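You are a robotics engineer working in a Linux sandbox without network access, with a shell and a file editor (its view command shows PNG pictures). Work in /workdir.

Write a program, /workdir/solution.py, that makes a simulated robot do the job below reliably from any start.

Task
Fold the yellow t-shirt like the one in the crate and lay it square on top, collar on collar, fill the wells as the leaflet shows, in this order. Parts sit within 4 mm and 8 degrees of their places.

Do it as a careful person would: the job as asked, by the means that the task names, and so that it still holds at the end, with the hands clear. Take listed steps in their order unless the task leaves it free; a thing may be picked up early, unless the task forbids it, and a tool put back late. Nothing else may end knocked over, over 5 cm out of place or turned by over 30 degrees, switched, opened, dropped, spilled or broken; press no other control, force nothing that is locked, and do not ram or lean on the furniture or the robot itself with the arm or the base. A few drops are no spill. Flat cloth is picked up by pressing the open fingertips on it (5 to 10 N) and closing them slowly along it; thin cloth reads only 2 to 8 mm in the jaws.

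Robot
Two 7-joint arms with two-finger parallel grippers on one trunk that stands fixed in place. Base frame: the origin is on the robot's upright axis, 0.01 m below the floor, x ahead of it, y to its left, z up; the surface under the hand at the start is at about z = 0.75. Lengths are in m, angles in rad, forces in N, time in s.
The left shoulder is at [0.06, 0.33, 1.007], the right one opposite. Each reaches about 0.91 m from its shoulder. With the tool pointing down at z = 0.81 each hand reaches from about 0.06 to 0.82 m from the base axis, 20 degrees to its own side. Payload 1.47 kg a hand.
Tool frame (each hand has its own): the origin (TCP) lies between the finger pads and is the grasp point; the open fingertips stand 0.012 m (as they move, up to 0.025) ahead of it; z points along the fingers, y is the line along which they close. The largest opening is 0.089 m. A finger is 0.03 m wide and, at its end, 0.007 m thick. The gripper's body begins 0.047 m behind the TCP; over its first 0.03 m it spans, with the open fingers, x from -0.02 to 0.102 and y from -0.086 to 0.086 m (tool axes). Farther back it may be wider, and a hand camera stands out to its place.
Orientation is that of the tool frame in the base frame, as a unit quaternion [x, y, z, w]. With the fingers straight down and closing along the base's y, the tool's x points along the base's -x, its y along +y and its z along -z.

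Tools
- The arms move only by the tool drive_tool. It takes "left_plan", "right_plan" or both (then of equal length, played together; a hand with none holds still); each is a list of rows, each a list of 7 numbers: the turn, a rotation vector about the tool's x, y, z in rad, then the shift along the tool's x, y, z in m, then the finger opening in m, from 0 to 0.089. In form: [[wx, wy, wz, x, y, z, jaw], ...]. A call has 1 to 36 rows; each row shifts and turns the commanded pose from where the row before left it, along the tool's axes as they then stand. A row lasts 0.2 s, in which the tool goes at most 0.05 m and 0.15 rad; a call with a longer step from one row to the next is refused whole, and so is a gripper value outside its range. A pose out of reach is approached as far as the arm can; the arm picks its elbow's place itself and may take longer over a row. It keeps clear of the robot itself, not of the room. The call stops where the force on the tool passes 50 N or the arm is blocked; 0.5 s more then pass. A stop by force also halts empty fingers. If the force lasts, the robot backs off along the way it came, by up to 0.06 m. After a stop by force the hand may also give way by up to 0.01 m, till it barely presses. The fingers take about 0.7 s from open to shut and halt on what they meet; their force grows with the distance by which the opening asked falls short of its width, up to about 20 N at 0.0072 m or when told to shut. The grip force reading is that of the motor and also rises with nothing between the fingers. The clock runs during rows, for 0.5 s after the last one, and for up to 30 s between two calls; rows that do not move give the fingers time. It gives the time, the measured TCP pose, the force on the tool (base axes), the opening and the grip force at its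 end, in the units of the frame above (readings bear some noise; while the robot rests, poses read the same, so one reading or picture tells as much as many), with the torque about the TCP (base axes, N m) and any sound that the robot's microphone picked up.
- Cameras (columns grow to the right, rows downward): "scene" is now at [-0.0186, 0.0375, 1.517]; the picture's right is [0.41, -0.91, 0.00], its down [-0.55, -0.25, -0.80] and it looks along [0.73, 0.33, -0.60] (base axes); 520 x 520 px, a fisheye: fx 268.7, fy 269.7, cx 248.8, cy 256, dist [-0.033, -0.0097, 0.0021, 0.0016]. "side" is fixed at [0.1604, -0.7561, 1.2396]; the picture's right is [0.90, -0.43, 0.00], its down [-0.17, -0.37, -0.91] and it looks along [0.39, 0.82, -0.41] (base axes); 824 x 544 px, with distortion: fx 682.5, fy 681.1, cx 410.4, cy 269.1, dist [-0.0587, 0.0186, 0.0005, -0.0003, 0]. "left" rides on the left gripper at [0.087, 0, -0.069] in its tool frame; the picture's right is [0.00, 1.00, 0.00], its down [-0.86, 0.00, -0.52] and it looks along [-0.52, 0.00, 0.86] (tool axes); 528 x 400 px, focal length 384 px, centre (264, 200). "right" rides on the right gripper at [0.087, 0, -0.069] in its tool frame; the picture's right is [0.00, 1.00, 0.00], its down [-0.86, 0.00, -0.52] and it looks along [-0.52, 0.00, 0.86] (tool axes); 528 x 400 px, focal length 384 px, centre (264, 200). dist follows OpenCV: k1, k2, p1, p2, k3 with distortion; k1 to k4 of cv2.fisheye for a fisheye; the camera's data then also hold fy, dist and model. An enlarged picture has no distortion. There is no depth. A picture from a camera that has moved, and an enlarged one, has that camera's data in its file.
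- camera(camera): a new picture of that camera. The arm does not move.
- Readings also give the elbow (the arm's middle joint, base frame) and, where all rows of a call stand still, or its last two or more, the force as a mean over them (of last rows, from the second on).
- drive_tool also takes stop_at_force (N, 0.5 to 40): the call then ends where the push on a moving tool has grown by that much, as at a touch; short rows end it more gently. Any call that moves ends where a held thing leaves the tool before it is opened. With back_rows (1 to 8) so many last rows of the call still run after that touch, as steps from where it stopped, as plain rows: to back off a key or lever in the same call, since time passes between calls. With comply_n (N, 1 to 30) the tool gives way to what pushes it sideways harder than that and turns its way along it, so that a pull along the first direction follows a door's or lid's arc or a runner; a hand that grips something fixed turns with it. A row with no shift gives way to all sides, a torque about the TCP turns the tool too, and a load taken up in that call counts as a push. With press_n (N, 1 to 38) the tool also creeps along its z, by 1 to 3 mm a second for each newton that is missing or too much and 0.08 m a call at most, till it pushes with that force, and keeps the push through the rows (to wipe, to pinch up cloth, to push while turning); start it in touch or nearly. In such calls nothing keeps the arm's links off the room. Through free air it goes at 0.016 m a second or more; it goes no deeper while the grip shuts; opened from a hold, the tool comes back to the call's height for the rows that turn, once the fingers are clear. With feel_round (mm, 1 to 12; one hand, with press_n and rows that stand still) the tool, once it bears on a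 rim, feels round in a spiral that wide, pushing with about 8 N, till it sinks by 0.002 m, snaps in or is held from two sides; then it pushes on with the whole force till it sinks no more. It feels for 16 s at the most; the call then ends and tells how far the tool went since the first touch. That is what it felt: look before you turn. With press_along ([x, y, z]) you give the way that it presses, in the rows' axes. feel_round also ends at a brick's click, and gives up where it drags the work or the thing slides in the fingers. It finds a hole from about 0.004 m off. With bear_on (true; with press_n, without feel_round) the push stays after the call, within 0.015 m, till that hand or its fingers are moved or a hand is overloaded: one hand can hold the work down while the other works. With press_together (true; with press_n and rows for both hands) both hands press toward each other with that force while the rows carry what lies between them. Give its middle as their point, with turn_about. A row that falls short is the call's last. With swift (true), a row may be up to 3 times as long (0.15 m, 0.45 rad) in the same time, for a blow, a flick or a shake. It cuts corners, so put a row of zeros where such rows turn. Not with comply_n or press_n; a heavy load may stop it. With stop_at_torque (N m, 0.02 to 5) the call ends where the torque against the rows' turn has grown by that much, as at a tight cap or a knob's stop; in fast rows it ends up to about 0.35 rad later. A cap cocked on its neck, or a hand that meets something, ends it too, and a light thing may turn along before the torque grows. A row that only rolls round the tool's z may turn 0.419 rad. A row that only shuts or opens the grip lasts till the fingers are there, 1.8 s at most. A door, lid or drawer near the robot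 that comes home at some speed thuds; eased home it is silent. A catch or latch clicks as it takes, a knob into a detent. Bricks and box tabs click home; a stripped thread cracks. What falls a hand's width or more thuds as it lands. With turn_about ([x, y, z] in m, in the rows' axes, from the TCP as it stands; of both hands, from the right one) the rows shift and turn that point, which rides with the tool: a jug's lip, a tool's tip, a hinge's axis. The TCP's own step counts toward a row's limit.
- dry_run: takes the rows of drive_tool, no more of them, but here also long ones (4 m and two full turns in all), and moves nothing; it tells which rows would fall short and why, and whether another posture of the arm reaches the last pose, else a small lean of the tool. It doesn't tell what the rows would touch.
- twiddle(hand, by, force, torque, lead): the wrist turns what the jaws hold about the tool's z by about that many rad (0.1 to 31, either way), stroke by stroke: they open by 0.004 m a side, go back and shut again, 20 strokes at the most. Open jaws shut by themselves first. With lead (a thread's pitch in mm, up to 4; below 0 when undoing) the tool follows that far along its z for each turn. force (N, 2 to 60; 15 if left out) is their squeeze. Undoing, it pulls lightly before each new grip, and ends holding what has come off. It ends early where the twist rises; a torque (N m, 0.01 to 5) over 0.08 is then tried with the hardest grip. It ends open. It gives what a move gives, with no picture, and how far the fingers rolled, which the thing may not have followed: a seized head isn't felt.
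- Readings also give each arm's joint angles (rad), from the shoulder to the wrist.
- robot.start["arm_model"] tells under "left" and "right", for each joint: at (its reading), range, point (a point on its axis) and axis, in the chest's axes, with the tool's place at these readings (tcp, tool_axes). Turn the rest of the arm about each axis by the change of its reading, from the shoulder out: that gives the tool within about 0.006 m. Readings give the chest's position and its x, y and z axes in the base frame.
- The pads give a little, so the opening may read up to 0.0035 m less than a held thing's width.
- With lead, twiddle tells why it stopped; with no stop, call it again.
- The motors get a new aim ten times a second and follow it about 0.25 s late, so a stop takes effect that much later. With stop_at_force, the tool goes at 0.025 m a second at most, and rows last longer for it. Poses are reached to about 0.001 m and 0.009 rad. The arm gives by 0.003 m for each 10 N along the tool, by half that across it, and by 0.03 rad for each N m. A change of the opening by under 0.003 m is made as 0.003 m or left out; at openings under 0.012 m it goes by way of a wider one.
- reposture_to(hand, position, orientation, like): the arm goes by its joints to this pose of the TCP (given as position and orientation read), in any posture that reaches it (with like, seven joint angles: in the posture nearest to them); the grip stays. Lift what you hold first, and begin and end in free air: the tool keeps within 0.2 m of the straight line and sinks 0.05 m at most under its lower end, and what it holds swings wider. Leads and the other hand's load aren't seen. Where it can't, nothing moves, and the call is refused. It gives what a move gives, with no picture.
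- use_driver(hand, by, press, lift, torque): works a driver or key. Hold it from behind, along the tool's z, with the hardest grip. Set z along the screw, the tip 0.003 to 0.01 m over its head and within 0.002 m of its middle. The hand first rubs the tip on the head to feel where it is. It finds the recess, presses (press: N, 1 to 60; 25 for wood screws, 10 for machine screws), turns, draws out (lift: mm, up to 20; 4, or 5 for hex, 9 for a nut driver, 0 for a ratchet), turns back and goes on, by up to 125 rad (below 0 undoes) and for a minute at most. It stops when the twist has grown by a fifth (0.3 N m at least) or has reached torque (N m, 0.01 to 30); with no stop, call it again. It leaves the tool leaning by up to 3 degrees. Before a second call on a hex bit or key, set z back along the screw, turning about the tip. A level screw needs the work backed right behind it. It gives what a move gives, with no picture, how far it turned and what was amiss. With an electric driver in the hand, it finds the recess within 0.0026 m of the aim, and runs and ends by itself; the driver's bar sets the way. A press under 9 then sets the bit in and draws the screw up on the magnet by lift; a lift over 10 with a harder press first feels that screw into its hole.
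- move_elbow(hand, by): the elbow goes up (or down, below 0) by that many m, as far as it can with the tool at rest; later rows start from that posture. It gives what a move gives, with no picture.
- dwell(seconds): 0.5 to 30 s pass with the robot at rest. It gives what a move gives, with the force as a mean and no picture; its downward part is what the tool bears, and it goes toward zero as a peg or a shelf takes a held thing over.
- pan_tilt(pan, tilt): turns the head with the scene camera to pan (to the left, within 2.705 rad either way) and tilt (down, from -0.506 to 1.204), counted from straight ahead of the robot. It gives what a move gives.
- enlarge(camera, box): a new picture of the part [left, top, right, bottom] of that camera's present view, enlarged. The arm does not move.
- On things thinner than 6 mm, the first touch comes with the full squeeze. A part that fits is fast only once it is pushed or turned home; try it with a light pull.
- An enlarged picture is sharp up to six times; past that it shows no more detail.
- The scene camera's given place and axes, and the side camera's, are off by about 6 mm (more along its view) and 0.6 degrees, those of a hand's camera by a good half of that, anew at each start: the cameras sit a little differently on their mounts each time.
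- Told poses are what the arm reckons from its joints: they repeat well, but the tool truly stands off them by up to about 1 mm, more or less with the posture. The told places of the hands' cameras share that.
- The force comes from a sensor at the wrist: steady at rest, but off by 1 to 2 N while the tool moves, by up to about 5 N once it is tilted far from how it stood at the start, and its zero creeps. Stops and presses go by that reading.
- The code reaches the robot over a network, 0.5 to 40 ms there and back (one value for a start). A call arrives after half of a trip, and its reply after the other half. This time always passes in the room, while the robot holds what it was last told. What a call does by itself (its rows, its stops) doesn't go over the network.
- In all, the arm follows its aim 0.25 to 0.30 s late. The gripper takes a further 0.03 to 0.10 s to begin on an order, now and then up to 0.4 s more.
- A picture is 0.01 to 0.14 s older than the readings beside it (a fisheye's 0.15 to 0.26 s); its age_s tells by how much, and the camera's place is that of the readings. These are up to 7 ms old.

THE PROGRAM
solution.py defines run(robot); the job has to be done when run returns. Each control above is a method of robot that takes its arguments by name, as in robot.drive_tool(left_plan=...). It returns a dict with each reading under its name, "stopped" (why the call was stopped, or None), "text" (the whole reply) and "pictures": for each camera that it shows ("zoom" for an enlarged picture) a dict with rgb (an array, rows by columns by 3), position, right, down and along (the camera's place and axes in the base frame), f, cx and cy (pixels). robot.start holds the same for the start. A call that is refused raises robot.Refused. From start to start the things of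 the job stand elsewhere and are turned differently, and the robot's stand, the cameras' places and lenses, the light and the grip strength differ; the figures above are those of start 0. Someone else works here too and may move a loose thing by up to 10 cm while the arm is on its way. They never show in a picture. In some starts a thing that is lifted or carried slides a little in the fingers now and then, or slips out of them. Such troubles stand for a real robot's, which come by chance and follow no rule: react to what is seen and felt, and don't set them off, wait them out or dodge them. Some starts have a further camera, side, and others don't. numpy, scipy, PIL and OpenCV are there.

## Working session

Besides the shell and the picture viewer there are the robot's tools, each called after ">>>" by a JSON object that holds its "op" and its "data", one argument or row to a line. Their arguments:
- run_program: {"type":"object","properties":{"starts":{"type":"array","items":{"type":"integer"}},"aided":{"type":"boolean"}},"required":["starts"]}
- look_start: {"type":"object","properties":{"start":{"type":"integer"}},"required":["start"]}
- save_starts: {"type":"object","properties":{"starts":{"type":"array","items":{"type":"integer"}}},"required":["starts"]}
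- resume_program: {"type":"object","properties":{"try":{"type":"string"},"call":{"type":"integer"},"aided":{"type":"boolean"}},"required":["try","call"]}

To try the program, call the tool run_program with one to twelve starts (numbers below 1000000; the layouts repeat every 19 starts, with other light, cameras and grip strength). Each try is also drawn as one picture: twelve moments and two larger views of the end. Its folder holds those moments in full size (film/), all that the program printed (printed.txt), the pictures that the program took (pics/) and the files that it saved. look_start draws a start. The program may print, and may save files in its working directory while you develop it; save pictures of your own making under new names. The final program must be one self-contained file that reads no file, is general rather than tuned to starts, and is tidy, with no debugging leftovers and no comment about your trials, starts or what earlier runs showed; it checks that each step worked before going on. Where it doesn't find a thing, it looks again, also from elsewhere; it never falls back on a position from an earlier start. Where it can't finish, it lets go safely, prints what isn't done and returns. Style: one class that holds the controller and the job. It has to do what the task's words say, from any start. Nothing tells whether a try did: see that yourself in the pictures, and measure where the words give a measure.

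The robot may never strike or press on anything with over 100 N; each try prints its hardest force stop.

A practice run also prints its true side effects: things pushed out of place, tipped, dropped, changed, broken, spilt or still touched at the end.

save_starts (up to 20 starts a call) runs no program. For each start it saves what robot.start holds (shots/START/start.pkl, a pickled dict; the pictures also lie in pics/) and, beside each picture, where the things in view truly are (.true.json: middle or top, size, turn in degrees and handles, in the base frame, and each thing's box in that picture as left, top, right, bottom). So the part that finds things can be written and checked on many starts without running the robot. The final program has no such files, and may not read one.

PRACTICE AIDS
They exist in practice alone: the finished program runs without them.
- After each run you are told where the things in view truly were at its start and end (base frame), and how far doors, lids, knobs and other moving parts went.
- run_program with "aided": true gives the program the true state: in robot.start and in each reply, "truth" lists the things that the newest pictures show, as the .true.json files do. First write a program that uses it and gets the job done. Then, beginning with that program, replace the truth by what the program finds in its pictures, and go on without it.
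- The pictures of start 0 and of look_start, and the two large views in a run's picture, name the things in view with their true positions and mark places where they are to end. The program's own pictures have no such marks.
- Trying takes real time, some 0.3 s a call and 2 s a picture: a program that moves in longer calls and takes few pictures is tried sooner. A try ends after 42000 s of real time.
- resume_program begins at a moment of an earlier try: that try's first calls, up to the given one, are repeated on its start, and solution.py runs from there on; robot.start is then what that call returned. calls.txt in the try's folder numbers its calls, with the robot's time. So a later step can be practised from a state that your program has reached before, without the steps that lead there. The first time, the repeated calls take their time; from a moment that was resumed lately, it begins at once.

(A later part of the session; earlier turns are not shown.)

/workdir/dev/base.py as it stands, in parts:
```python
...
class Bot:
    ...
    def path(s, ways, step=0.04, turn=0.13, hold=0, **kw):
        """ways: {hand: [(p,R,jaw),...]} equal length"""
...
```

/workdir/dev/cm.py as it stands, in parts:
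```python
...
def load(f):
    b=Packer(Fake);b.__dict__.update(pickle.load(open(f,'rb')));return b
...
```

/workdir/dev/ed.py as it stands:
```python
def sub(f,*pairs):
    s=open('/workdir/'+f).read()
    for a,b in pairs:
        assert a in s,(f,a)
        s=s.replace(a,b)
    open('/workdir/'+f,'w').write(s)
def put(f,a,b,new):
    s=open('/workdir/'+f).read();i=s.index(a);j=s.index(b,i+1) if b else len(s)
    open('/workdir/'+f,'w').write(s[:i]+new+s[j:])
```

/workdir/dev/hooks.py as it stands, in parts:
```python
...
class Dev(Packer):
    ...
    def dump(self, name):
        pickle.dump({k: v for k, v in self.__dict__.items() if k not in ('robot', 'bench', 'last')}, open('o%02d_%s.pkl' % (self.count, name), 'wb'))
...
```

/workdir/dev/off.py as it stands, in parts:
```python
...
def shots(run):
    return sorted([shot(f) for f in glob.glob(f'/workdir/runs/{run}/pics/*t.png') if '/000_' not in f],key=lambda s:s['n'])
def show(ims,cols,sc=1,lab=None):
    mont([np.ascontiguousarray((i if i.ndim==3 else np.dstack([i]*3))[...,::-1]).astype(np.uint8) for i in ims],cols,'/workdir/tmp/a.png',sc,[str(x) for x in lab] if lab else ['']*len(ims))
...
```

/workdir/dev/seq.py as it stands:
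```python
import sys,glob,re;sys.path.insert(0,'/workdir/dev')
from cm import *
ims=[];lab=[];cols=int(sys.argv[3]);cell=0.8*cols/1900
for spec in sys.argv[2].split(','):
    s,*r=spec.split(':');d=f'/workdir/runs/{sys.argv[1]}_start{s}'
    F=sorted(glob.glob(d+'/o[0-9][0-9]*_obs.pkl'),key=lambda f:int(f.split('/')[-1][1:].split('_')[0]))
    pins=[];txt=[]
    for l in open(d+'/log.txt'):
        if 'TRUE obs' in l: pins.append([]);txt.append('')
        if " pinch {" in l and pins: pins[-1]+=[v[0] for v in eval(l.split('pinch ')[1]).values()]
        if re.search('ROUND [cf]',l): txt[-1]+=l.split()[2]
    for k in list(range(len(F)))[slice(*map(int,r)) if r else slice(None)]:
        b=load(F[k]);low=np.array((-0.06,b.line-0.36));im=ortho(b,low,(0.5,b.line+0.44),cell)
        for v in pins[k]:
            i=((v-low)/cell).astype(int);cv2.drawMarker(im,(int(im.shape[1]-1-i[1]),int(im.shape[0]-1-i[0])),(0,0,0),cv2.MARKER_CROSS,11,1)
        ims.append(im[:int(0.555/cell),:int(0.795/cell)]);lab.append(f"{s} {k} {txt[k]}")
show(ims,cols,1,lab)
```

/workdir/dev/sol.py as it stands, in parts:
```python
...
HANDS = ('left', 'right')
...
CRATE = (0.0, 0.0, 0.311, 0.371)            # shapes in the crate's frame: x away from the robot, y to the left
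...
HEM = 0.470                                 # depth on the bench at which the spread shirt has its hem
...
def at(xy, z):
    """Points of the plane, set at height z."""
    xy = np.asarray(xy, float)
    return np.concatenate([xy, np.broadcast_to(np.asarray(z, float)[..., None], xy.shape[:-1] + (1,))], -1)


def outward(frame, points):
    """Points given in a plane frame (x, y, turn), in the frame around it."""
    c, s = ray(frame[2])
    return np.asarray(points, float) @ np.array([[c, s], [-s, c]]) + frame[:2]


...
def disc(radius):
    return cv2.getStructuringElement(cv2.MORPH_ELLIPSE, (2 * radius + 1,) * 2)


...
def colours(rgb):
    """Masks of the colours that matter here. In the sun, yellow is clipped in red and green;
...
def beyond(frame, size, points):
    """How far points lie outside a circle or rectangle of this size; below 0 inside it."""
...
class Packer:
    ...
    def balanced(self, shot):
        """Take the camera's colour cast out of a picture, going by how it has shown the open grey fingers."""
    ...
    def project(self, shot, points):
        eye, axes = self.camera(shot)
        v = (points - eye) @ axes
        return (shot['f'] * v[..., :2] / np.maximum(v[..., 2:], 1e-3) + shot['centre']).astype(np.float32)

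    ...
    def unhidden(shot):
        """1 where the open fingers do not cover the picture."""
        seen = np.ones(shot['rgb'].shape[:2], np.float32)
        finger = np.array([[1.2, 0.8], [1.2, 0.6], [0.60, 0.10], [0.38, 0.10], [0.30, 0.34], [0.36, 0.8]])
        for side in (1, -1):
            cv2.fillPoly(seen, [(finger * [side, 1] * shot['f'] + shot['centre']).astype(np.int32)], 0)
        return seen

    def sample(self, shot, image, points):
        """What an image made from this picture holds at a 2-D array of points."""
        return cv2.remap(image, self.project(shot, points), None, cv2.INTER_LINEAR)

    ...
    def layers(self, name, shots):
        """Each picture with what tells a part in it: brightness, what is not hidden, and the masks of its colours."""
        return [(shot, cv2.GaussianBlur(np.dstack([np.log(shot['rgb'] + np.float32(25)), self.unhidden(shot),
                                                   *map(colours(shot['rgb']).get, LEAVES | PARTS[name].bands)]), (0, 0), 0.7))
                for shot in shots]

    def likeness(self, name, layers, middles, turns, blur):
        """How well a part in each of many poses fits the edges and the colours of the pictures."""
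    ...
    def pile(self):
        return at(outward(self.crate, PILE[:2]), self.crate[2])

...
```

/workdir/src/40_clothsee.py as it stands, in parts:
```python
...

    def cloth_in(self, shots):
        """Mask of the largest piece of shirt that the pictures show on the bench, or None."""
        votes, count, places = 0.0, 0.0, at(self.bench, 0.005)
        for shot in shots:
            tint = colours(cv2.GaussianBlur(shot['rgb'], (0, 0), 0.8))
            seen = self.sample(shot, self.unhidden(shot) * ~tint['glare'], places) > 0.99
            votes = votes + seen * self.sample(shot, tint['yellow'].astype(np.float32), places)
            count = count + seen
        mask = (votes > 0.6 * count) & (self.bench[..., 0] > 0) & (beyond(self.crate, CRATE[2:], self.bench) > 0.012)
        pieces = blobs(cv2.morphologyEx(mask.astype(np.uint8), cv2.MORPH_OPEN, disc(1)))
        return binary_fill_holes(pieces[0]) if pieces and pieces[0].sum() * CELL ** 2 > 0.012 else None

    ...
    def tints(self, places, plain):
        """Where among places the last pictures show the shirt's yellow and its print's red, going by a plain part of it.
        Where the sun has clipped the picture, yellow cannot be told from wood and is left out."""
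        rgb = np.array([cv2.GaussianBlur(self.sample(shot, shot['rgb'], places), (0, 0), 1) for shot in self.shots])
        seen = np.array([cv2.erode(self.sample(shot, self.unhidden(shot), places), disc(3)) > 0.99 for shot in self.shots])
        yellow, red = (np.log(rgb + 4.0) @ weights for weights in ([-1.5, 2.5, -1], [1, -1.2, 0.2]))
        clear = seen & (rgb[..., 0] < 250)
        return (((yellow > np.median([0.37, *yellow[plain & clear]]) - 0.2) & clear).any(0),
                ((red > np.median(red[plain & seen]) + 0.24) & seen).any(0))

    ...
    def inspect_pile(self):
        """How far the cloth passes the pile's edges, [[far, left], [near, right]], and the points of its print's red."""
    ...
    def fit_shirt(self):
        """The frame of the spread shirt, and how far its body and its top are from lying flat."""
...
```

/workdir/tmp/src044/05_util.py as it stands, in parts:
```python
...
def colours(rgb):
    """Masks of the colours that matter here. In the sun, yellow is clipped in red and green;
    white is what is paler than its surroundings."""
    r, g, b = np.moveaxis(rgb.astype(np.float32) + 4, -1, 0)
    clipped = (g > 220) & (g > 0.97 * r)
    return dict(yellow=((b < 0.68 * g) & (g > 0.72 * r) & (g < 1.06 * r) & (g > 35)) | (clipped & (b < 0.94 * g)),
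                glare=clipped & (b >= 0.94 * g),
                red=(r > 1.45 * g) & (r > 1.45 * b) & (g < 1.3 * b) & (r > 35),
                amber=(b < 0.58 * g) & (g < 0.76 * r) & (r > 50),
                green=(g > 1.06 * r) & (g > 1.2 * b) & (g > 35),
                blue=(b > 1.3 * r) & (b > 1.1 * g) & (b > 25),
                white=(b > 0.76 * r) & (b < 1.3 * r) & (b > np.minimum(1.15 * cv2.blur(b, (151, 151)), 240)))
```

View /workdir/tmp/a.png

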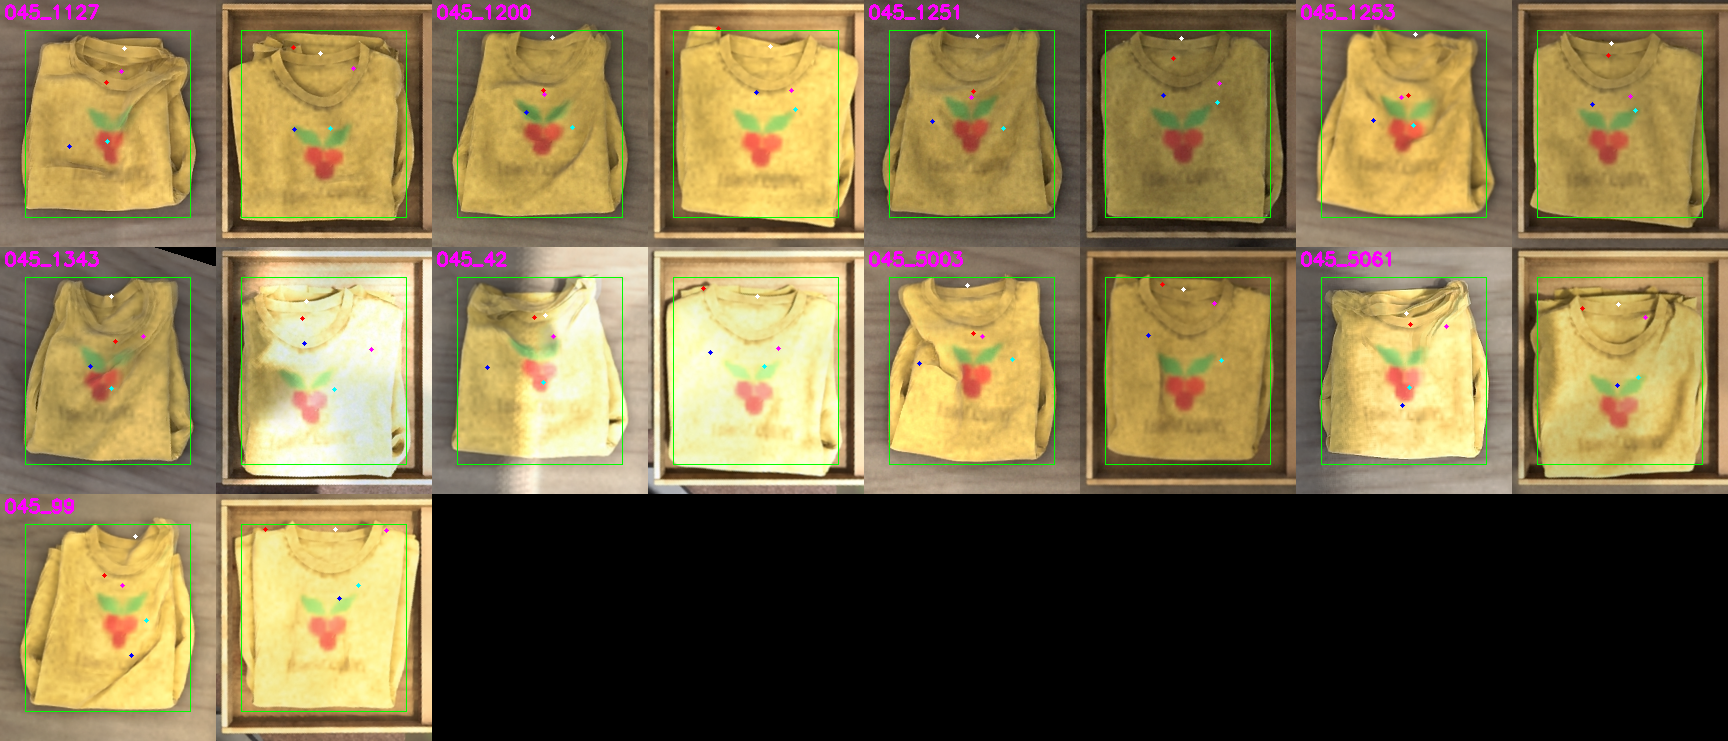

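```bash
cd /workdir && ls runs/045_start118/o*obs.pkl | wc -l; python dev/seq.py 045 1343:1:6,42:2:7,99:3:7,118:3:7,118:-4:99,80:4:6 6; grep -E "TRUE (held|end)" runs/045_*/log.txt | sed 's/.*start//; s/log.txt//' | cut -c1-150; grep -vE "touch|lead " runs/045_start5052/log.txt | head -14 | cut -c1-170;  grep -vE "touch|lead " runs/044_start5052/log.txt | head -12 | cut -c1-170; grep PACKET runs/045_start118/log.txt
```

```text
17
1127/:[560] TRUE held 33min [[318, 109, 48], [289, 31, 39], [209, 106, 34], [212, 61, 45], [309, 73, 37]] 0.26 top 0.0729
1127/:[580] TRUE end 34min [[302, 109, 49], [275, 31, 39], [195, 107, 34], [197, 61, 45], [295, 74, 36]] 0.29 top 0.0729
1200/:[511] TRUE held 33min [[413, 19, 35], [335, -77, 38], [330, -32, 34], [317, -80, 43], [396, -43, 37]] 0.27 top 0.0759
1200/:[526] TRUE end 34min [[404, 12, 42], [323, -82, 38], [321, -37, 34], [299, -87, 42], [380, -55, 36]] 0.3 top 0.0679
1251/:[570] TRUE held 33min [[379, -15, 41], [347, -75, 37], [330, -4, 33], [322, -73, 41], [405, -26, 33]] 0.27 top 0.0705
1251/:[585] TRUE end 34min [[364, -20, 40], [331, -80, 36], [316, -7, 33], [305, -77, 40], [389, -32, 33]] 0.3 top 0.0665
1253/:[537] TRUE held 34min [[305, -116, 38], [254, -147, 38], [239, -99, 39], [238, -154, 41], [322, -117, 37]] 0.25 top 0.075
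1253/:[556] TRUE end 35min [[293, -123, 37], [240, -152, 39], [228, -103, 39], [222, -159, 41], [309, -126, 37]] 0.29 top 0.065
1343/:[804] TRUE held 49min [[251, -106, 44], [213, -195, 42], [219, -108, 34], [162, -148, 43], [272, -109, 38]] 0.24 top 0.0738
1343/:[826] TRUE end 50min [[229, -107, 44], [191, -196, 42], [197, -109, 34], [137, -149, 43], [251, -111, 38]] 0.28 top 0.0638
42/:[928] TRUE held 51min [[205, -311, 41], [133, -403, 45], [124, -318, 38], [108, -386, 41], [198, -378, 35]] 0.24 top 0.0785
42/:[943] TRUE end 52min [[193, -308, 44], [117, -407, 43], [109, -319, 37], [93, -389, 41], [183, -378, 36]] 0.28 top 0.0625
5003/:[693] TRUE held 37min [[317, 149, 37], [293, 80, 38], [250, 166, 39], [222, 73, 47], [314, 124, 36]] 0.25 top 0.0727
5003/:[712] TRUE end 37min [[316, 148, 36], [291, 80, 38], [249, 166, 40], [216, 72, 46], [308, 121, 36]] 0.28 top 0.0637
5061/:[656] TRUE held 36min [[304, -179, 37], [292, -260, 44], [204, -224, 33], [215, -251, 49], [310, -225, 36]] 0.26 top 0.0735
5061/:[671] TRUE end 37min [[284, -175, 37], [273, -257, 43], [184, -221, 33], [195, -248, 49], [290, -222, 35]] 0.29 top 0.0655
99/:[859] TRUE held 44min [[195, -306, 39], [198, -464, 38], [113, -404, 35], [133, -429, 46], [202, -399, 32]] 0.26 top 0.0691
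99/:[874] TRUE end 44min [[195, -306, 40], [196, -463, 39], [107, -403, 35], [123, -428, 45], [196, -397, 35]] 0.29 top 0.0651
[0] {'rounds': 4, 'tries': 1}
[75] PLAN -0.25 -0.2 -0.25 0.0572 -0.0828 4.4648
[86] TRUE obs 2min [[178, 460, 6], [218, 496, 2], [236, 429, 2], [282, 604, 8], [288, 488, 2]] 0.2 top 0.0807
[168] FALLEN soap carton [ 0.497 -0.27   0.04 ] 0.0889 [ 0.5232 -0.2673  0.0266] [ 0.1949 -0.979  -0.0602]
[189] FALLEN soap carton [ 0.14  -0.431  0.06 ] 0.1013 [ 0.1398 -0.4286  0.0358] [-1.0e-04  8.7e-03  1.0e+00]
[206] FALLEN soap carton [ 0.469 -0.284  0.08 ] 0.0939 [ 0.5208 -0.2703  0.0269] [ 0.1871 -0.9822  0.0189]
[226] FALLEN soap carton [ 0.49  -0.319  0.05 ] 0.0888 [ 0.523  -0.2672  0.0341] [0.1691 0.3718 0.9128]
[262] FALLEN soap carton [ 0.483 -0.046  0.09 ] 0.0648 [ 0.528  -0.0626  0.0968] [ 0.5405 -0.7849 -0.303 ]
[285] FALLEN soap carton [ 0.476 -0.039  0.04 ] 0.0457 [ 0.4855 -0.0519  0.0451] [-0.3835 -0.4922  0.7815]
[306] FALLEN soap carton [ 0.448 -0.095  0.09 ] 0.0449 [ 0.4813 -0.1439  0.0857] [-0.138   0.2242  0.9647]
[321] FALLEN soap carton [0.098 0.087 0.09 ] 0.0235 [0.0262 0.0999 0.0844] [0.3746 0.4293 0.8218]
[342] FALLEN soap carton [0.028 0.262 0.02 ] 0.0279 [ 0.0263  0.2678 -0.0114] [-0.0193  0.9981 -0.0591]
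[359] FALLEN soap carton [0.049 0.045 0.04 ] 0.0197 [ 0.0247  0.0186 -0.0038] [ 0.0155  0.9999 -0.0036]
[373] FALLEN soap carton [0.028 0.213 0.03 ] 0.038 [ 0.015   0.2257 -0.0056] [0.3432 0.0206 0.9391]
[0] {'rounds': 7, 'tries': 2, 'nudge': 0.006, 'crumple': False, 'wells': True}
[73] PLAN -0.25 -0.2 -0.25 0.057 -0.083 4.4521
[84] TRUE obs 1min [[175, 459, 3], [215, 495, -1], [234, 428, -1], [279, 603, 5], [285, 487, -1]] 0.2 top 0.0776
[147] top soap carton 0.6948
[149] top soap carton 0.6934
[154] grip soap carton left [-0. -0. -1.] 0.028 17.0
Trying again: stopped in row 7 (left hand): the held thing left the tool; the commanded pose is now the measured one
   AT [('persist', 1556), ('make_room', 1593), ('move_part', 928), ('carry', 795), ('go', 288), ('move', 278)]
[164] TRUE trouble 3min [[175, 459, 3], [215, 495, -1], [234, 428, -1], [279, 603, 5], [285, 487, -1]] 0.2 top 0.0776
[164] MOVED soap carton [0.138  0.2886 0.0326] [ 0.1402 -0.4293  2.7571] 2
[164] MOVED soap carton [0.1372 0.2879 0.0326] [ 0.1402 -0.4293  2.7571] 0
[198] TRUE obs 3min [[175, 459, 3], [215, 495, -1], [234, 428, -1], [279, 603, 5], [285, 487, -1]] 0.2 top 0.0776
[731] PACKET [ 0.1885 -0.0566  0.19  ] [0.2232 0.2215] 0.8768
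[802] PACKET [ 0.1898 -0.0606  0.12  ] [0.2317 0.22  ] 0.7462
```

View /workdir/tmp/a.png

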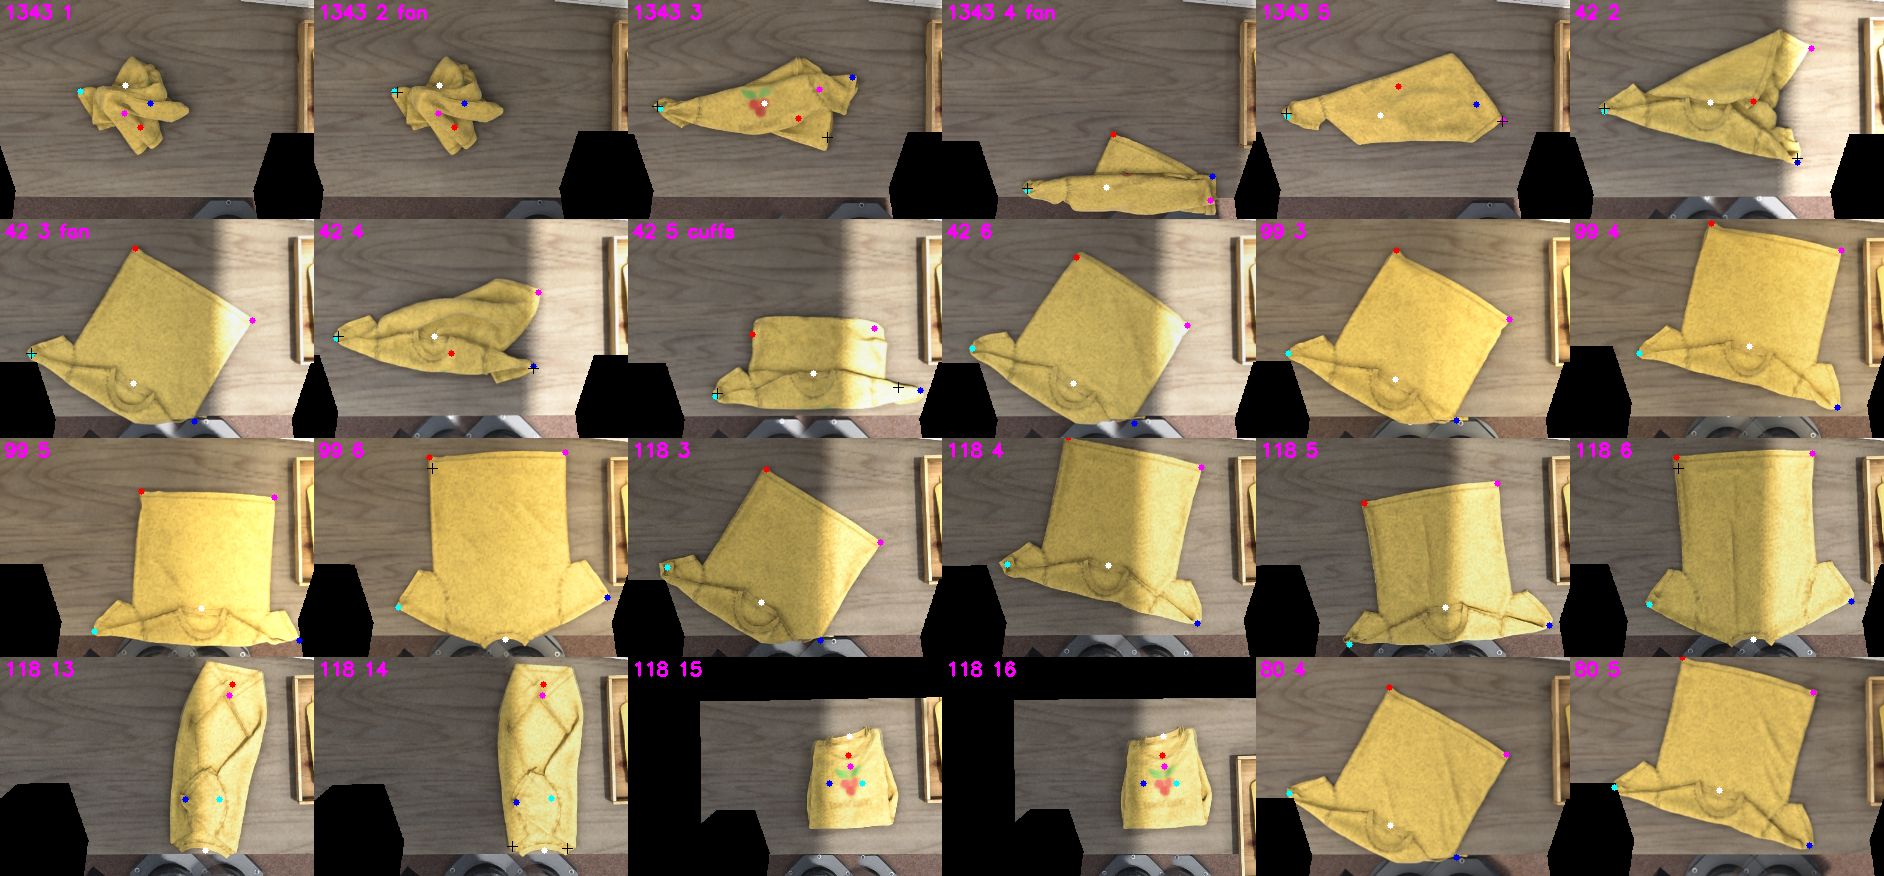

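```bash
cd /workdir && cat > tmp/v.py <<'E'
import sys;sys.path.insert(0,'/workdir/dev')
from cm import *
ims=[];lab=[]
for s,k,kind in((42,3,'obs'),(118,16,'obs'),(1343,0,'end')):
    F=sorted(glob.glob(f'/workdir/runs/045_start{s}/o*_{kind}.pkl'));b=load(F[k])
    print(s,[ (1.05,1,0.96)/np.median(b.greys[h],0) for h in HANDS])
    sh=b.shots[1];rgb=cv2.GaussianBlur(sh['rgb'],(0,0),0.8);t=colours(rgb);m=rgb.copy();m[t['yellow']]=(0,160,0);m[t['glare']]=(255,0,255)
    ims+=[sh['rgb'][:300,60:470],m[:300,60:470]];lab+=[str(s),'']
    a,c={42:((0.25,0.05),(0.25,-0.2)),118:((0.12,0.1),(0.12,-0.22)),1343:(outward(b.pile(),[0.06,0.03]),outward(b.pile(),[0.18,0.03]))}[s]
    print(b.sample(sh,rgb,at(np.linspace(a,c,24),0.01 if kind=='obs' else 0.043)[None])[0].tolist())
show(ims,4,1,lab)
E
python tmp/v.py; sed -n 1,200p src/24_fit.py | sed -n '/def find_standing/,/^    def [a-z_]*(self.*sight/p' | head -90
```

```text
42 [array([0.9758, 1.    , 1.0466]), array([0.9132, 1.    , 1.1041])]
[[187, 164, 89], [183, 160, 86], [178, 156, 84], [187, 163, 88], [182, 160, 86], [187, 164, 89], [182, 159, 86], [185, 161, 87], [216, 187, 100], [242, 227, 143], [240, 241, 181], [242, 245, 229], [241, 244, 237], [242, 244, 240], [239, 243, 211], [242, 244, 222], [241, 240, 214], [217, 199, 170], [228, 211, 184], [224, 207, 180], [222, 200, 172], [226, 209, 180], [227, 212, 185], [225, 209, 183]]
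118 [array([0.9272, 1.    , 1.1104]), array([1.0091, 1.    , 1.0506])]
[[87, 82, 77], [84, 78, 75], [84, 80, 76], [74, 70, 66], [158, 139, 79], [153, 135, 73], [158, 137, 70], [203, 173, 91], [205, 173, 92], [225, 191, 107], [233, 206, 124], [240, 217, 136], [238, 220, 141], [236, 210, 125], [245, 223, 142], [241, 222, 143], [239, 218, 135], [239, 217, 137], [241, 225, 146], [240, 215, 133], [229, 213, 151], [165, 151, 133], [165, 152, 135], [158, 145, 127]]
1343 [array([0.9304, 1.    , 1.15  ]), array([0.9085, 1.    , 1.1579])]
[[254, 255, 235], [253, 255, 229], [253, 246, 179], [250, 239, 162], [253, 254, 195], [255, 254, 203], [216, 188, 105], [254, 241, 160], [254, 253, 191], [254, 254, 226], [251, 245, 206], [253, 242, 199], [253, 234, 189], [251, 230, 183], [255, 238, 193], [248, 202, 150], [192, 141, 86], [247, 235, 214], [249, 246, 230], [186, 166, 145], [190, 172, 152], [198, 179, 159], [212, 190, 171], [210, 187, 167]]
    def find_standing(self, name, shots, near, span):
        """The frame in which the pictures show a part standing on the bench, or None."""
        frames, scores = map(np.array, zip(*islice(self.tops(name, shots, near, span), 12)))
        scores *= self.likeness(name, self.layers(name, shots), at(frames[:, :2], PARTS[name].height / 2),
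                                Rotation.from_rotvec(frames[:, 2:] * UP), 0.003)
        return frames[scores.argmax()] if scores.max() > (0.02 if len(PARTS[name].size) == 1 else 0.06) else None

    def fit_part(self, name, shots, near):
        """How well a part fits the pictures near a point, however it lies, with its middle and its turn."""
        layers, chance, found = self.layers(name, shots), np.random.default_rng(0), {}
        for tipped in (0.0, 0.9, np.pi / 2):
            middles = near + chance.normal(0, [0.008, 0.008, 0.015], (1000, 3))
            turns = Rotation.from_euler('zxz', chance.normal([0, tipped, 0], [9, 0.15, 9], (1000, 3)))
            for spread in np.geomspace(0.005, 0.0004, 16):
                scores = self.likeness(name, layers, middles, turns, 0.0015 + spread) * (turns.apply(UP)[:, 2] > -0.6)
                best = np.argsort(-scores)[:30].repeat(8)
                found[tipped] = scores[best[0]], middles[best[0]], turns[best[0]]
                flips = Rotation.from_euler('zx', np.pi * (chance.random((len(best), 2)) < 0.1) * [0.5, 1])
                middles = middles[best] + chance.normal(0, 0.8 * spread, (len(best), 3))
                turns = turns[best] * flips * Rotation.from_rotvec(chance.normal(0, 30 * spread, (len(best), 3)))
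        return max(found.values(), key=lambda fit: fit[0])

    def sightings(self, name, shots):
        """Points over the bench at which all pictures that show them have a part's colours, likeliest first."""
        XY = grid([0.0, -0.62], [0.5, 0.7], 0.007)
        places = np.concatenate([at(XY, z) for z in np.arange(0.02, 0.1, 0.01)])
        total, count = 0.0, 0.0
        for shot in shots:
            masks = colours(cv2.GaussianBlur(shot['rgb'], (0, 0), 1.0))
            spread = 0.015 * shot['f'] / self.camera(shot)[0][2]
            tint = np.mean([np.log(cv2.GaussianBlur(masks[colour].astype(np.float32), (0, 0), spread) + 0.001) for colour in PARTS[name].bands], 0)
            seen = self.sample(shot, self.unhidden(shot), places) > 0.99
            total, count = total + seen * self.sample(shot, tint, places), count + seen
        tint = np.where(count > 2, np.exp(total / np.maximum(count, 1)), 0.0).ravel()
        places, least = places.reshape(-1, 3), max(0.015, 0.3 * tint.max())
        while tint.max() > least:
            yield places[tint.argmax()]
            tint[norm(places - places[tint.argmax()]) < 0.05] = 0
```

View /workdir/tmp/a.png

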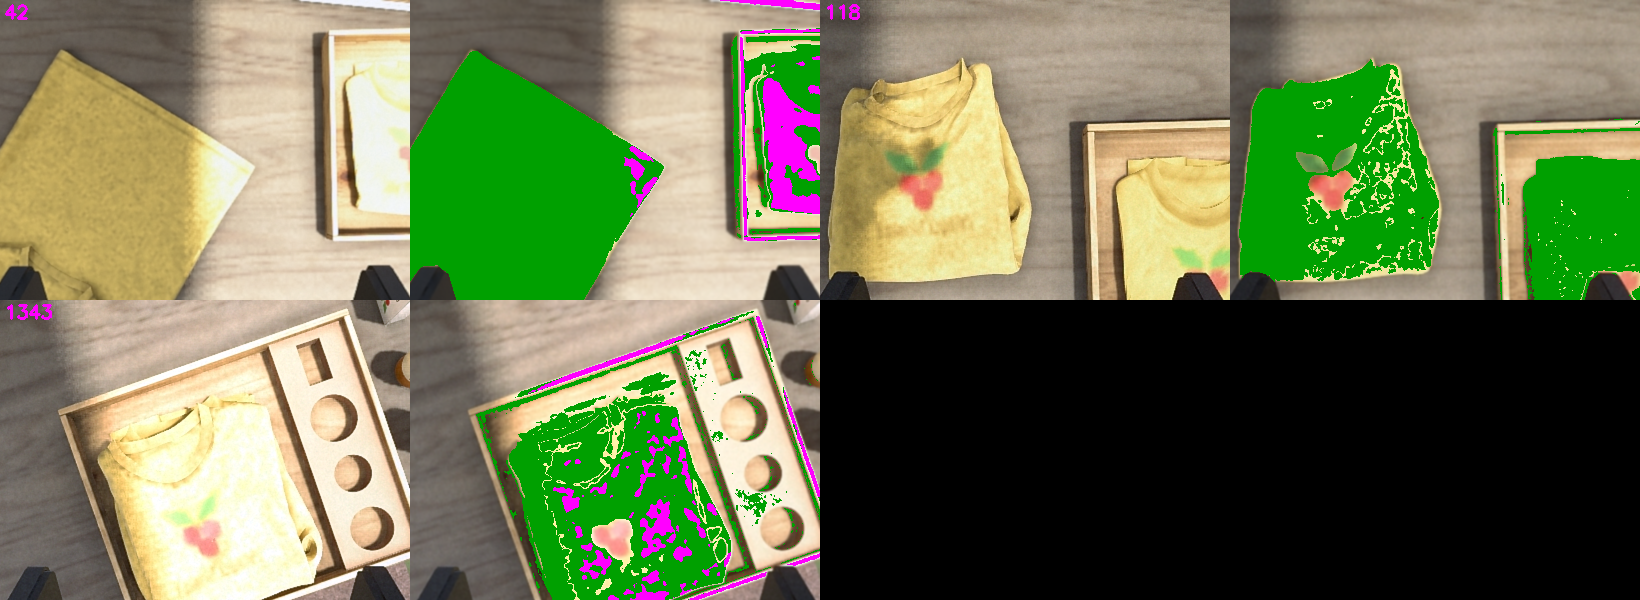

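```bash
cd /workdir && cat > tmp/w.py <<'E'
import sys,glob,re;sys.path.insert(0,'/workdir/dev')
from cm import *
R=[]
for d in sorted(glob.glob('/workdir/runs/03[58]_*')+glob.glob('/workdir/runs/04[345]_*')):
    F=sorted(glob.glob(d+'/o*_obs.pkl'));W=[];C=[]
    for f in F[::max(1,len(F)//8)]:
        b=load(f)
        for s in b.shots:
            rgb=b.sample(s,cv2.GaussianBlur(s['rgb'],(0,0),0.8),at(b.bench,0.004))+4.0;seen=cv2.erode(b.sample(s,b.unhidden(s),at(b.bench,0.004)),disc(3))>0.99
            x,y=np.moveaxis(b.bench,-1,0)
            W.append(rgb[seen&~(cv2.dilate(b.cloth.astype(np.uint8),disc(30))>0)&(x>0.02)&(x<0.45)&(y<0.5)&(beyond(b.crate,CRATE[2:],b.bench)>0.03)&(y>b.crate[1]+0.17)]);C.append(rgb[seen&(cv2.erode(b.cloth.astype(np.uint8),disc(8))>0)])
    if not W: continue
    W=np.concatenate(W);C=np.concatenate(C);q=W[:,2]/W[:,1];br=W[:,1]>170
    R.append((np.percentile(q,0.5).round(2),d[-4:],np.percentile(q[br],0.5).round(2) if br.sum()>200 else '-',W[np.argsort(W[:,1])[-50]].astype(int),np.percentile(C[:,2]/C[:,1],50).round(2)))
for r in sorted(R,key=lambda r:r[0]): print(*r)
E
python tmp/w.py | awk '{printf "%-36s%s", $0, (NR%4?" | ":"\n")}'; sed -n '/def tops/,/def find_standing/p' src/24_fit.py
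```

```text
0.41 5052 0.37 [251 210  90] 0.51    | 0.43 5052 - [254 208  80] 0.5        | 0.75 1134 - [161 137 109] 0.46       | 0.76 rt99 0.77 [220 195 160] 0.5    
0.77 rt99 0.78 [214 191 155] 0.5     | 0.8 1071 - [173 165 138] 0.5         | 0.8 1127 0.37 [242 215  97] 0.51     | 0.8 1200 - [179 164 140] 0.51       
0.8 1251 - [138 128 114] 0.52        | 0.8 1253 - [183 163 140] 0.5         | 0.8 1345 - [160 144 124] 0.51        | 0.8 1200 - [176 160 134] 0.51       
0.8 1253 - [179 161 138] 0.5         | 0.81 1036 0.82 [210 186 155] 0.52    | 0.81 1037 - [163 147 126] 0.51       | 0.81 1210 - [191 172 154] 0.53      
0.81 1340 - [159 142 123] 0.51       | 0.81 5003 0.37 [259 250  95] 0.52    | 0.81 5073 - [165 148 127] 0.51       | 0.81 1344 0.4 [259 238 120] 0.52    
0.81 1346 - [185 169 145] 0.53       | 0.81 5003 0.37 [259 249  93] 0.52    | 0.81 5052 0.37 [259 255 256] 0.51    | 0.81 1251 - [146 132 116] 0.52      
0.81 5003 0.37 [259 253  99] 0.52    | 0.82 1034 - [157 146 126] 0.51       | 0.82 1206 - [156 147 131] 0.53       | 0.82 1252 0.36 [259 258 121] 0.52   
0.82 rt61 - [149 133 114] 0.51       | 0.82 1342 - [189 174 156] 0.53       | 0.82 1127 0.38 [253 224 104] 0.53    | 0.83 1141 0.38 [248 242 137] 0.52   
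0.83 1297 - [164 149 129] 0.52       | 0.83 5074 0.37 [246 220 104] 0.53    | 0.84 1190 - [178 166 147] 0.54       | 0.84 1303 - [166 155 142] 0.53      
0.84 rt42 0.77 [257 259 206] 0.55    | 0.84 5061 0.85 [197 180 160] 0.54    | 0.84 5075 - [147 134 118] 0.53       | 0.84 1349 - [139 131 114] 0.53      
0.84 5074 0.38 [218 199  96] 0.53    | 0.85 1135 0.39 [259 259 114] 0.54    | 0.85 1136 - [160 142 129] 0.53       | 0.85 1140 0.89 [201 185 168] 0.55   
0.85 1149 - [173 162 145] 0.54       | 0.85 1161 - [160 147 133] 0.53       | 0.85 1223 0.89 [211 185 168] 0.55    | 0.85 rt80 - [176 161 141] 0.53      
0.85 1343 - [151 142 126] 0.55       | 0.85 rt42 0.85 [259 255 234] 0.55    | 0.85 5061 0.87 [205 191 178] 0.62    | 0.85 rt80 - [187 175 155] 0.54      
0.85 t118 0.86 [202 187 167] 0.54    | 0.85 5061 0.86 [208 192 172] 0.61    | 0.85 rt80 - [176 161 140] 0.53       | 0.86 5066 - [184 172 159] 0.54      
0.86 rt42 0.86 [259 256 237] 0.56    | 0.87 1343 - [151 142 127] 0.55       |     def tops(self, name, shots, near, span, base=0.0):
        """Frames in which the pictures show the top of a part standing at height base, best first, with their scores."""
        part = PARTS[name]
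        turns = np.arange(0, np.pi, 0.1) if len(part.size) > 1 else (0.0,)
        return self.matches(shots, {base + part.height: outline((0, 0, *part.top))}, at(near[:2], 0.0), span, turns)

    def find_top(self, name, shots, near, base=0.0):
        frame, score = next(self.tops(name, shots, near, 0.02, base))
        self.note('top', name, score)
        return frame if score > 0.4 else None

    def layers(self, name, shots):
        """Each picture with what tells a part in it: brightness, what is not hidden, and the masks of its colours."""
        return [(shot, cv2.GaussianBlur(np.dstack([np.log(shot['rgb'] + np.float32(25)), self.unhidden(shot),
                                                   *map(colours(shot['rgb']).get, LEAVES | PARTS[name].bands)]), (0, 0), 0.7))
                for shot in shots]

    def likeness(self, name, layers, middles, turns, blur):
        """How well a part in each of many poses fits the edges and the colours of the pictures."""
        part, axes, tally = PARTS[name], turns.as_matrix(), 0.0
        ring, normals, top, _ = (a[::2] for size in (part.size, part.top) for a in outline((0, 0, *size)))
        posts, half = ring if len(part.size) == 1 else np.sign(ring) * part.size / 2, part.height / 2
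        for shot, image in layers:
            def seen(points):
                return self.sample(shot, image, middles[:, None] + points @ axes.swapaxes(1, 2))

            eye = (self.camera(shot)[0] - middles)[:, None] @ axes
            facing = np.maximum(((eye[..., :2] - ring) * ray(normals)).sum(-1) / norm(eye), 0)
            aside = (eye[..., 0] * posts[:, 1] - eye[..., 1] * posts[:, 0]) / norm(eye[..., :2] - posts)
            sides = at(posts[np.stack([aside.argmin(1), aside.argmax(1)] * 12, 1)], np.linspace(-0.9, 0.6, 24) * half)
            edge = np.concatenate([sides, at(ring, -half) + 0 * eye, at(top, half) + 0 * eye], 1)
            shown = np.concatenate([facing >= 0, (facing > 0) | (eye[..., 2] < -half), (facing > 0) | (eye[..., 2] > half)], 1)
            across = np.cross(edge - eye, np.concatenate([[UP] * 24, *[at(ray(normals + np.pi / 2), 0.0)] * 2]))
            outer, inner = (seen(edge + side * blur * across / norm(across)[..., None]) for side in (1, -1))
            terms = [(1 - 0.25 / (0.25 + norm((outer - inner)[..., :3])), shown * (outer[..., 3] * inner[..., 3] > 0.98))]
            for k, band in enumerate((LEAVES | part.bands).values()):
                wall = seen(at(np.tile(ring, (5, 1)), np.linspace(*band, 5).repeat(24) * part.height - half))
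                terms.append((wall[..., 4 + k], wall[..., 3] * np.tile(facing, 5)))
            tally = tally + np.array([((value * weight).sum(1), weight.sum(1) + 0.5) for value, weight in terms])
        edges, leaves, *tints = tally[:, 0] / tally[:, 1]
        enough = np.minimum(tally[0, 1] / 100, 1)
        return enough * edges ** 3 * (1 + leaves) * np.exp(np.log(np.add(tints, 0.03)).mean(0))

    def find_standing(self, name, shots, near, span):
```

```bash
cd /workdir && cat dev/off.py; grep camera runs/045_start5052/calls.txt | awk '$2>86 && $2<192 {printf "%s(%d) ",$1,$2}'; cat > tmp/e.py <<'E'
import sys;sys.path.insert(0,'/workdir/dev')
from ed import *
C='src/45_cloth.py';S='src/40_clothsee.py'
sub('src/05_util.py',("""    return dict(yellow=((b < 0.68 * g) & (g > 0.72 * r) & (g < 1.06 * r) & (g > 35)) | (clipped & (b < 0.94 * g)),
""","""    yellow = (b < 0.68 * g + 1.5 * np.maximum(g - 0.88 * r, 0)) & (g > 0.72 * r) & (g < 1.06 * r) & (g > 35)
    return dict(yellow=yellow | (clipped & (b < 0.94 * g)),
"""))
put(S,"    def cloth_in","        pieces = blobs",'''    def cloth_in(self, shots):
        """Mask of the largest piece of shirt that the pictures show on the bench, or None. Glare beside yellow counts as yellow."""
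        votes, count, places = 0.0, 0.0, at(self.bench, 0.005)
        for shot in shots:
            tint = colours(cv2.GaussianBlur(shot['rgb'], (0, 0), 0.8))
            yellow, glare = (self.sample(shot, tint[name].astype(np.float32), places) for name in ('yellow', 'glare'))
            seen = self.sample(shot, self.unhidden(shot), places) > 0.99
            votes = votes + seen * (yellow + glare * (cv2.blur(yellow, (41, 41)) > 0.05) * (self.bench[..., 0] < HEM))
            count = count + seen
        mask = (votes > 0.6 * count) & (self.bench[..., 0] > 0) & (beyond(self.crate, CRATE[2:], self.bench) > 0.012)
''')
sub(S,("clear = seen & (rgb[..., 0] < 250)","clear = seen & (rgb[..., 2] < 160)"),("Where the sun has clipped the picture,","Where the sun bleaches the picture,"))
E
python tmp/e.py; sh mk.sh; cat > tmp/w.py <<'E'
import sys,glob,re;sys.path.insert(0,'/workdir/dev')
from cm import *
from multiprocessing import Pool
def one(f):
    b=load(f);m=b.cloth_in(b.shots);k=disc(3)
    a,c=(m&~(cv2.dilate(b.cloth.astype(np.uint8),k)>0)).sum(),(b.cloth&~(cv2.dilate(m.astype(np.uint8),k)>0)).sum()
    if a+c>15:
        old=b.fit_shirt()[1];b.cloth=m;return f[14:].replace('start',''),a,c,round(old,3),round(b.fit_shirt()[1],3)
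for r in map(one,sorted(glob.glob('/workdir/runs/04[345]_*/o*_obs.pkl')+glob.glob('/workdir/runs/038_*/o*_obs.pkl'))):
    if r: print(*r)
for d in sorted(glob.glob('/workdir/runs/045_*')):
    F=sorted(glob.glob(d+'/o*_end.pkl'))
    if not F: continue
    b=load(F[0]);it=iter(list(b.shots));b.look=lambda *a:next(it);b.note=lambda *a:0
    o,be=b.inspect_pile();print(d[-4:],np.round(1000*o.ravel()).astype(int),len(be),end=' | ')
E
echo; python tmp/w.py; grep FIT runs/045_start42/log.txt runs/045_start80/log.txt | cut -c9-90
```

```text
import sys,json,glob,pickle,os;sys.path.insert(0,'/workdir/dev')
os.system('cd /workdir; cat src/[0-9]*.py > dev/sol.py')
from sol import *
from mont import mont
np.set_printoptions(precision=4,suppress=True,linewidth=170)
class Fake: start={}
def shot(f):
    d=json.load(open(f[:-4]+'.json'))
    return dict(hand=f[:-4].split('_')[-1],rgb=cv2.imread(f)[...,::-1].copy(),f=d['f'],position=np.array(d['position']),centre=np.array([d['cx'],d['cy']])-0.5,axes=np.array([d['right'],d['down'],d['along']]).T,n=int(f.split('/')[-1].split('_')[0]))
def shots(run):
    return sorted([shot(f) for f in glob.glob(f'/workdir/runs/{run}/pics/*t.png') if '/000_' not in f],key=lambda s:s['n'])
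def show(ims,cols,sc=1,lab=None):
    mont([np.ascontiguousarray((i if i.ndim==3 else np.dstack([i]*3))[...,::-1]).astype(np.uint8) for i in ims],cols,'/workdir/tmp/a.png',sc,[str(x) for x in lab] if lab else ['']*len(ims))
from truth import truth
def cal17(s):
    D=pickle.load(open(f'/workdir/runs/017_start{s}/d.pkl','rb'));b=Packer(Fake);F=D['F'];T=truth(s);Z=[]
    for h in HANDS:
        t = outward(F, [-0.15, -0.08] if h == 'right' else [-0.15, 0.25]); sh = b.shoulder(h)[:2]; t = sh + unit(t - sh) * min(norm(t - sh), 0.62)
        Z.append(b.calibrate(h,D[h],t))
    b.origin[2]+=np.mean(Z)
    return b,D,T,Z
def cal20(s):
    D=pickle.load(open(f'/workdir/runs/020_start{s}/d.pkl','rb'));b=Packer(Fake);F=D['F'];T=truth(s if s!=101 else 6)
    b.origin[:2] = outward(F, [-0.28, 0.185]); b.axes = Rotation.from_euler('z', F[2])
    Z=[b.calibrate(h,D[h],D['t'+h]) for h in HANDS]
    b.origin[2]+=np.mean(Z)
    return b,D,T,Z
def old(f):
    d=pickle.load(open(f,'rb'));b=Packer(Fake);b.origin=np.array([*d['o'],d['zt']]);b.axes=Rotation.from_euler('z',d['a']);b.crate=np.array([.29,-.185,0])
    S=[dict(hand='left',rgb=np.ascontiguousarray(p['rgb']),f=p['f'],position=np.array(p['position']),centre=np.array([p['cx'],p['cy']])-0.5,axes=np.array([p['right'],p['down'],p['along']]).T) for p in d['pics']]
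    return b,S,b.local(d['truth']['own_corners']+[d['truth']['neck']])[:,:2]
71(88) 75(92) 78(94) 81(96) 85(104) 89(107) 93(110) 96(112) 99(116) 102(118) 105(120) 109(127) 113(130) 116(134) 119(136) 122(140) 126(145) 130(148) 134(152) 138(157) 141(160) 145(166) 148(168) 151(175) 155(180) 159(184) 163(188) 
043_42/o03_obs.pkl 156 0 0.063 0.058
043_42/o05_obs.pkl 2710 0 0.039 0.029
043_42/o08_obs.pkl 4104 0 0.064 0.011
043_42/o09_obs.pkl 278 0 0.08 0.078
043_42/o11_obs.pkl 5077 0 0.042 0.041
044_1343/o24_obs.pkl 262 0 0.103 0.102
044_42/o06_obs.pkl 215 0 0.012 0.009
044_42/o09_obs.pkl 82 0 0.009 0.006
044_42/o13_obs.pkl 830 0 0.076 0.059
044_5061/o11_obs.pkl 24 0 0.067 0.072
044_5061/o12_obs.pkl 142 0 0.062 0.064
044_5061/o13_obs.pkl 67 0 0.067 0.046
044_5061/o14_obs.pkl 309 0 0.086 0.08
044_5061/o15_obs.pkl 65 0 0.089 0.08
045_118/o06_obs.pkl 18 0 0.01 0.007
045_118/o08_obs.pkl 290 0 0.052 0.051
045_118/o10_obs.pkl 30 0 0.073 0.102
045_118/o12_obs.pkl 44 0 0.069 0.072
045_118/o13_obs.pkl 55 0 0.066 0.072
045_118/o14_obs.pkl 164 0 0.065 0.073
045_118/o16_obs.pkl 336 0 0.074 0.075
045_118/o17_obs.pkl 776 0 0.078 0.07
045_1343/o25_obs.pkl 440 0 0.091 0.09
045_42/o04_obs.pkl 558 0 0.031 0.005
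045_42/o06_obs.pkl 868 0 0.024 0.027
045_42/o07_obs.pkl 73 0 0.012 0.008
045_42/o09_obs.pkl 0 114 0.011 0.012
045_42/o10_obs.pkl 0 97 0.011 0.012
045_42/o15_obs.pkl 94 0 0.066 0.072
045_42/o17_obs.pkl 1 74 0.071 0.073
045_42/o20_obs.pkl 0 78 0.081 0.081
045_5061/o10_obs.pkl 173 0 0.062 0.072
045_5061/o12_obs.pkl 89 0 0.09 0.08
1127 [-7 12  5  7] 364 | 1200 [ 3 -8  9 21] 379 | 1251 [-5  4  7 13] 406 | 1253 [-7  6 11  7] 387 | 1343 [-13   4  15  -7] 313 | rt42 [-11  10 -13  -5] 313 | 5003 [ 1  0 -9  1] 403 | 5061 [-15   8  15   3] 338 | rt99 [-1  6 -7 13] 352 | _start42/log.txt:[370] FIT [ 0.2274  0.3868 -0.764 ] 0.0844 0.2548
_start42/log.txt:[443] FIT [ 0.3423  0.0188 -0.5395] 0.0314 0.0586
_start42/log.txt:[509] FIT [ 0.2505  0.0229 -0.0435] 0.0244 0.0821
_start42/log.txt:[552] FIT [ 0.3309  0.0157 -0.5748] 0.0117 0.0642
_start42/log.txt:[572] FIT [ 0.4586  0.0321 -0.1984] 0.0103 0.0925
_start42/log.txt:[589] FIT [ 0.3695  0.025  -0.04  ] 0.011 0.022
_start42/log.txt:[639] FIT [0.4657 0.0465 0.006 ] 0.0114 0.0245
_start80/log.txt:[454] FIT [ 0.2289  0.3749 -0.7496] 0.0829 0.253
_start80/log.txt:[530] FIT [ 0.3422  0.0066 -0.5103] 0.0048 0.0497
_start80/log.txt:[551] FIT [ 0.4626  0.0419 -0.2453] 0.007 0.0704
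_start80/log.txt:[569] FIT [0.362  0.0901 0.136 ] 0.0144 0.0315
_start80/log.txt:[622] FIT [0.0389 0.2442 1.7379] 0.022 0.2085
_start80/log.txt:[708] FIT [ 0.1752 -0.042  -0.3001] 0.0386 0.0586
_start80/log.txt:[750] FIT [ 0.2957  0.0088 -0.5868] 0.0057 0.0888
_start80/log.txt:[768] FIT [ 0.4368  0.0558 -0.2437] 0.0036 0.1125
_start80/log.txt:[786] FIT [0.3652 0.0956 0.1251] 0.0083 0.0401
_start80/log.txt:[838] FIT [0.4598 0.0682 0.0346] 0.0051 0.0613
```

```bash
cd /workdir && cat > tmp/v.py <<'E'
import sys;sys.path.insert(0,'/workdir/dev')
from cm import *
d='/workdir/runs/045_start5052';b=load(d+'/o01_obs.pkl')
F=sorted(glob.glob(d+'/pics/*t.png'),key=lambda f:int(f.split('/')[-1].split('_')[0]))[2:70];S=[shot(f) for f in F]
b.jaw={h:0 for h in HANDS};S=[b.balanced(s) for s in S]
ims=[];lab=[];P=np.array([0.14,-0.429,0.035])
for s in S:
    u=b.project(s,P).astype(int)
    if 30<u[0]<500 and 30<u[1]<370:
        rgb=np.pad(s['rgb'],((70,70),(70,70),(0,0)));m=np.pad(colours(s['rgb'])['white'],70)*255
        c=lambda a:a[u[1]:u[1]+140,u[0]:u[0]+140]
        ims.append(np.hstack([c(rgb),np.dstack([c(m)]*3)]));lab.append('%d %.3f'%(s['n'],b.likeness('soap carton',b.layers('soap carton',[s,s]),P[None],Rotation.from_rotvec([[0,0,2.757]]),0.003)[0]))
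show(ims,6,1,lab);print([s['n'] for s in S])
pickle.dump(S,open('/workdir/tmp/S.pkl','wb'))
E
python tmp/v.py
```

```text
[6, 10, 15, 20, 23, 27, 30, 34, 38, 45, 48, 51, 55, 60, 63, 71, 76, 81, 82, 85, 90, 93, 97, 102, 106, 111, 114, 118, 121, 124, 129, 133, 137, 140, 144, 148, 153, 157, 162, 165, 170, 173, 177, 181, 186, 190, 195, 198, 202, 206, 209, 214, 217, 221, 226, 229, 233, 237, 242, 246, 250, 255, 259, 264, 268, 272, 277, 281]
```

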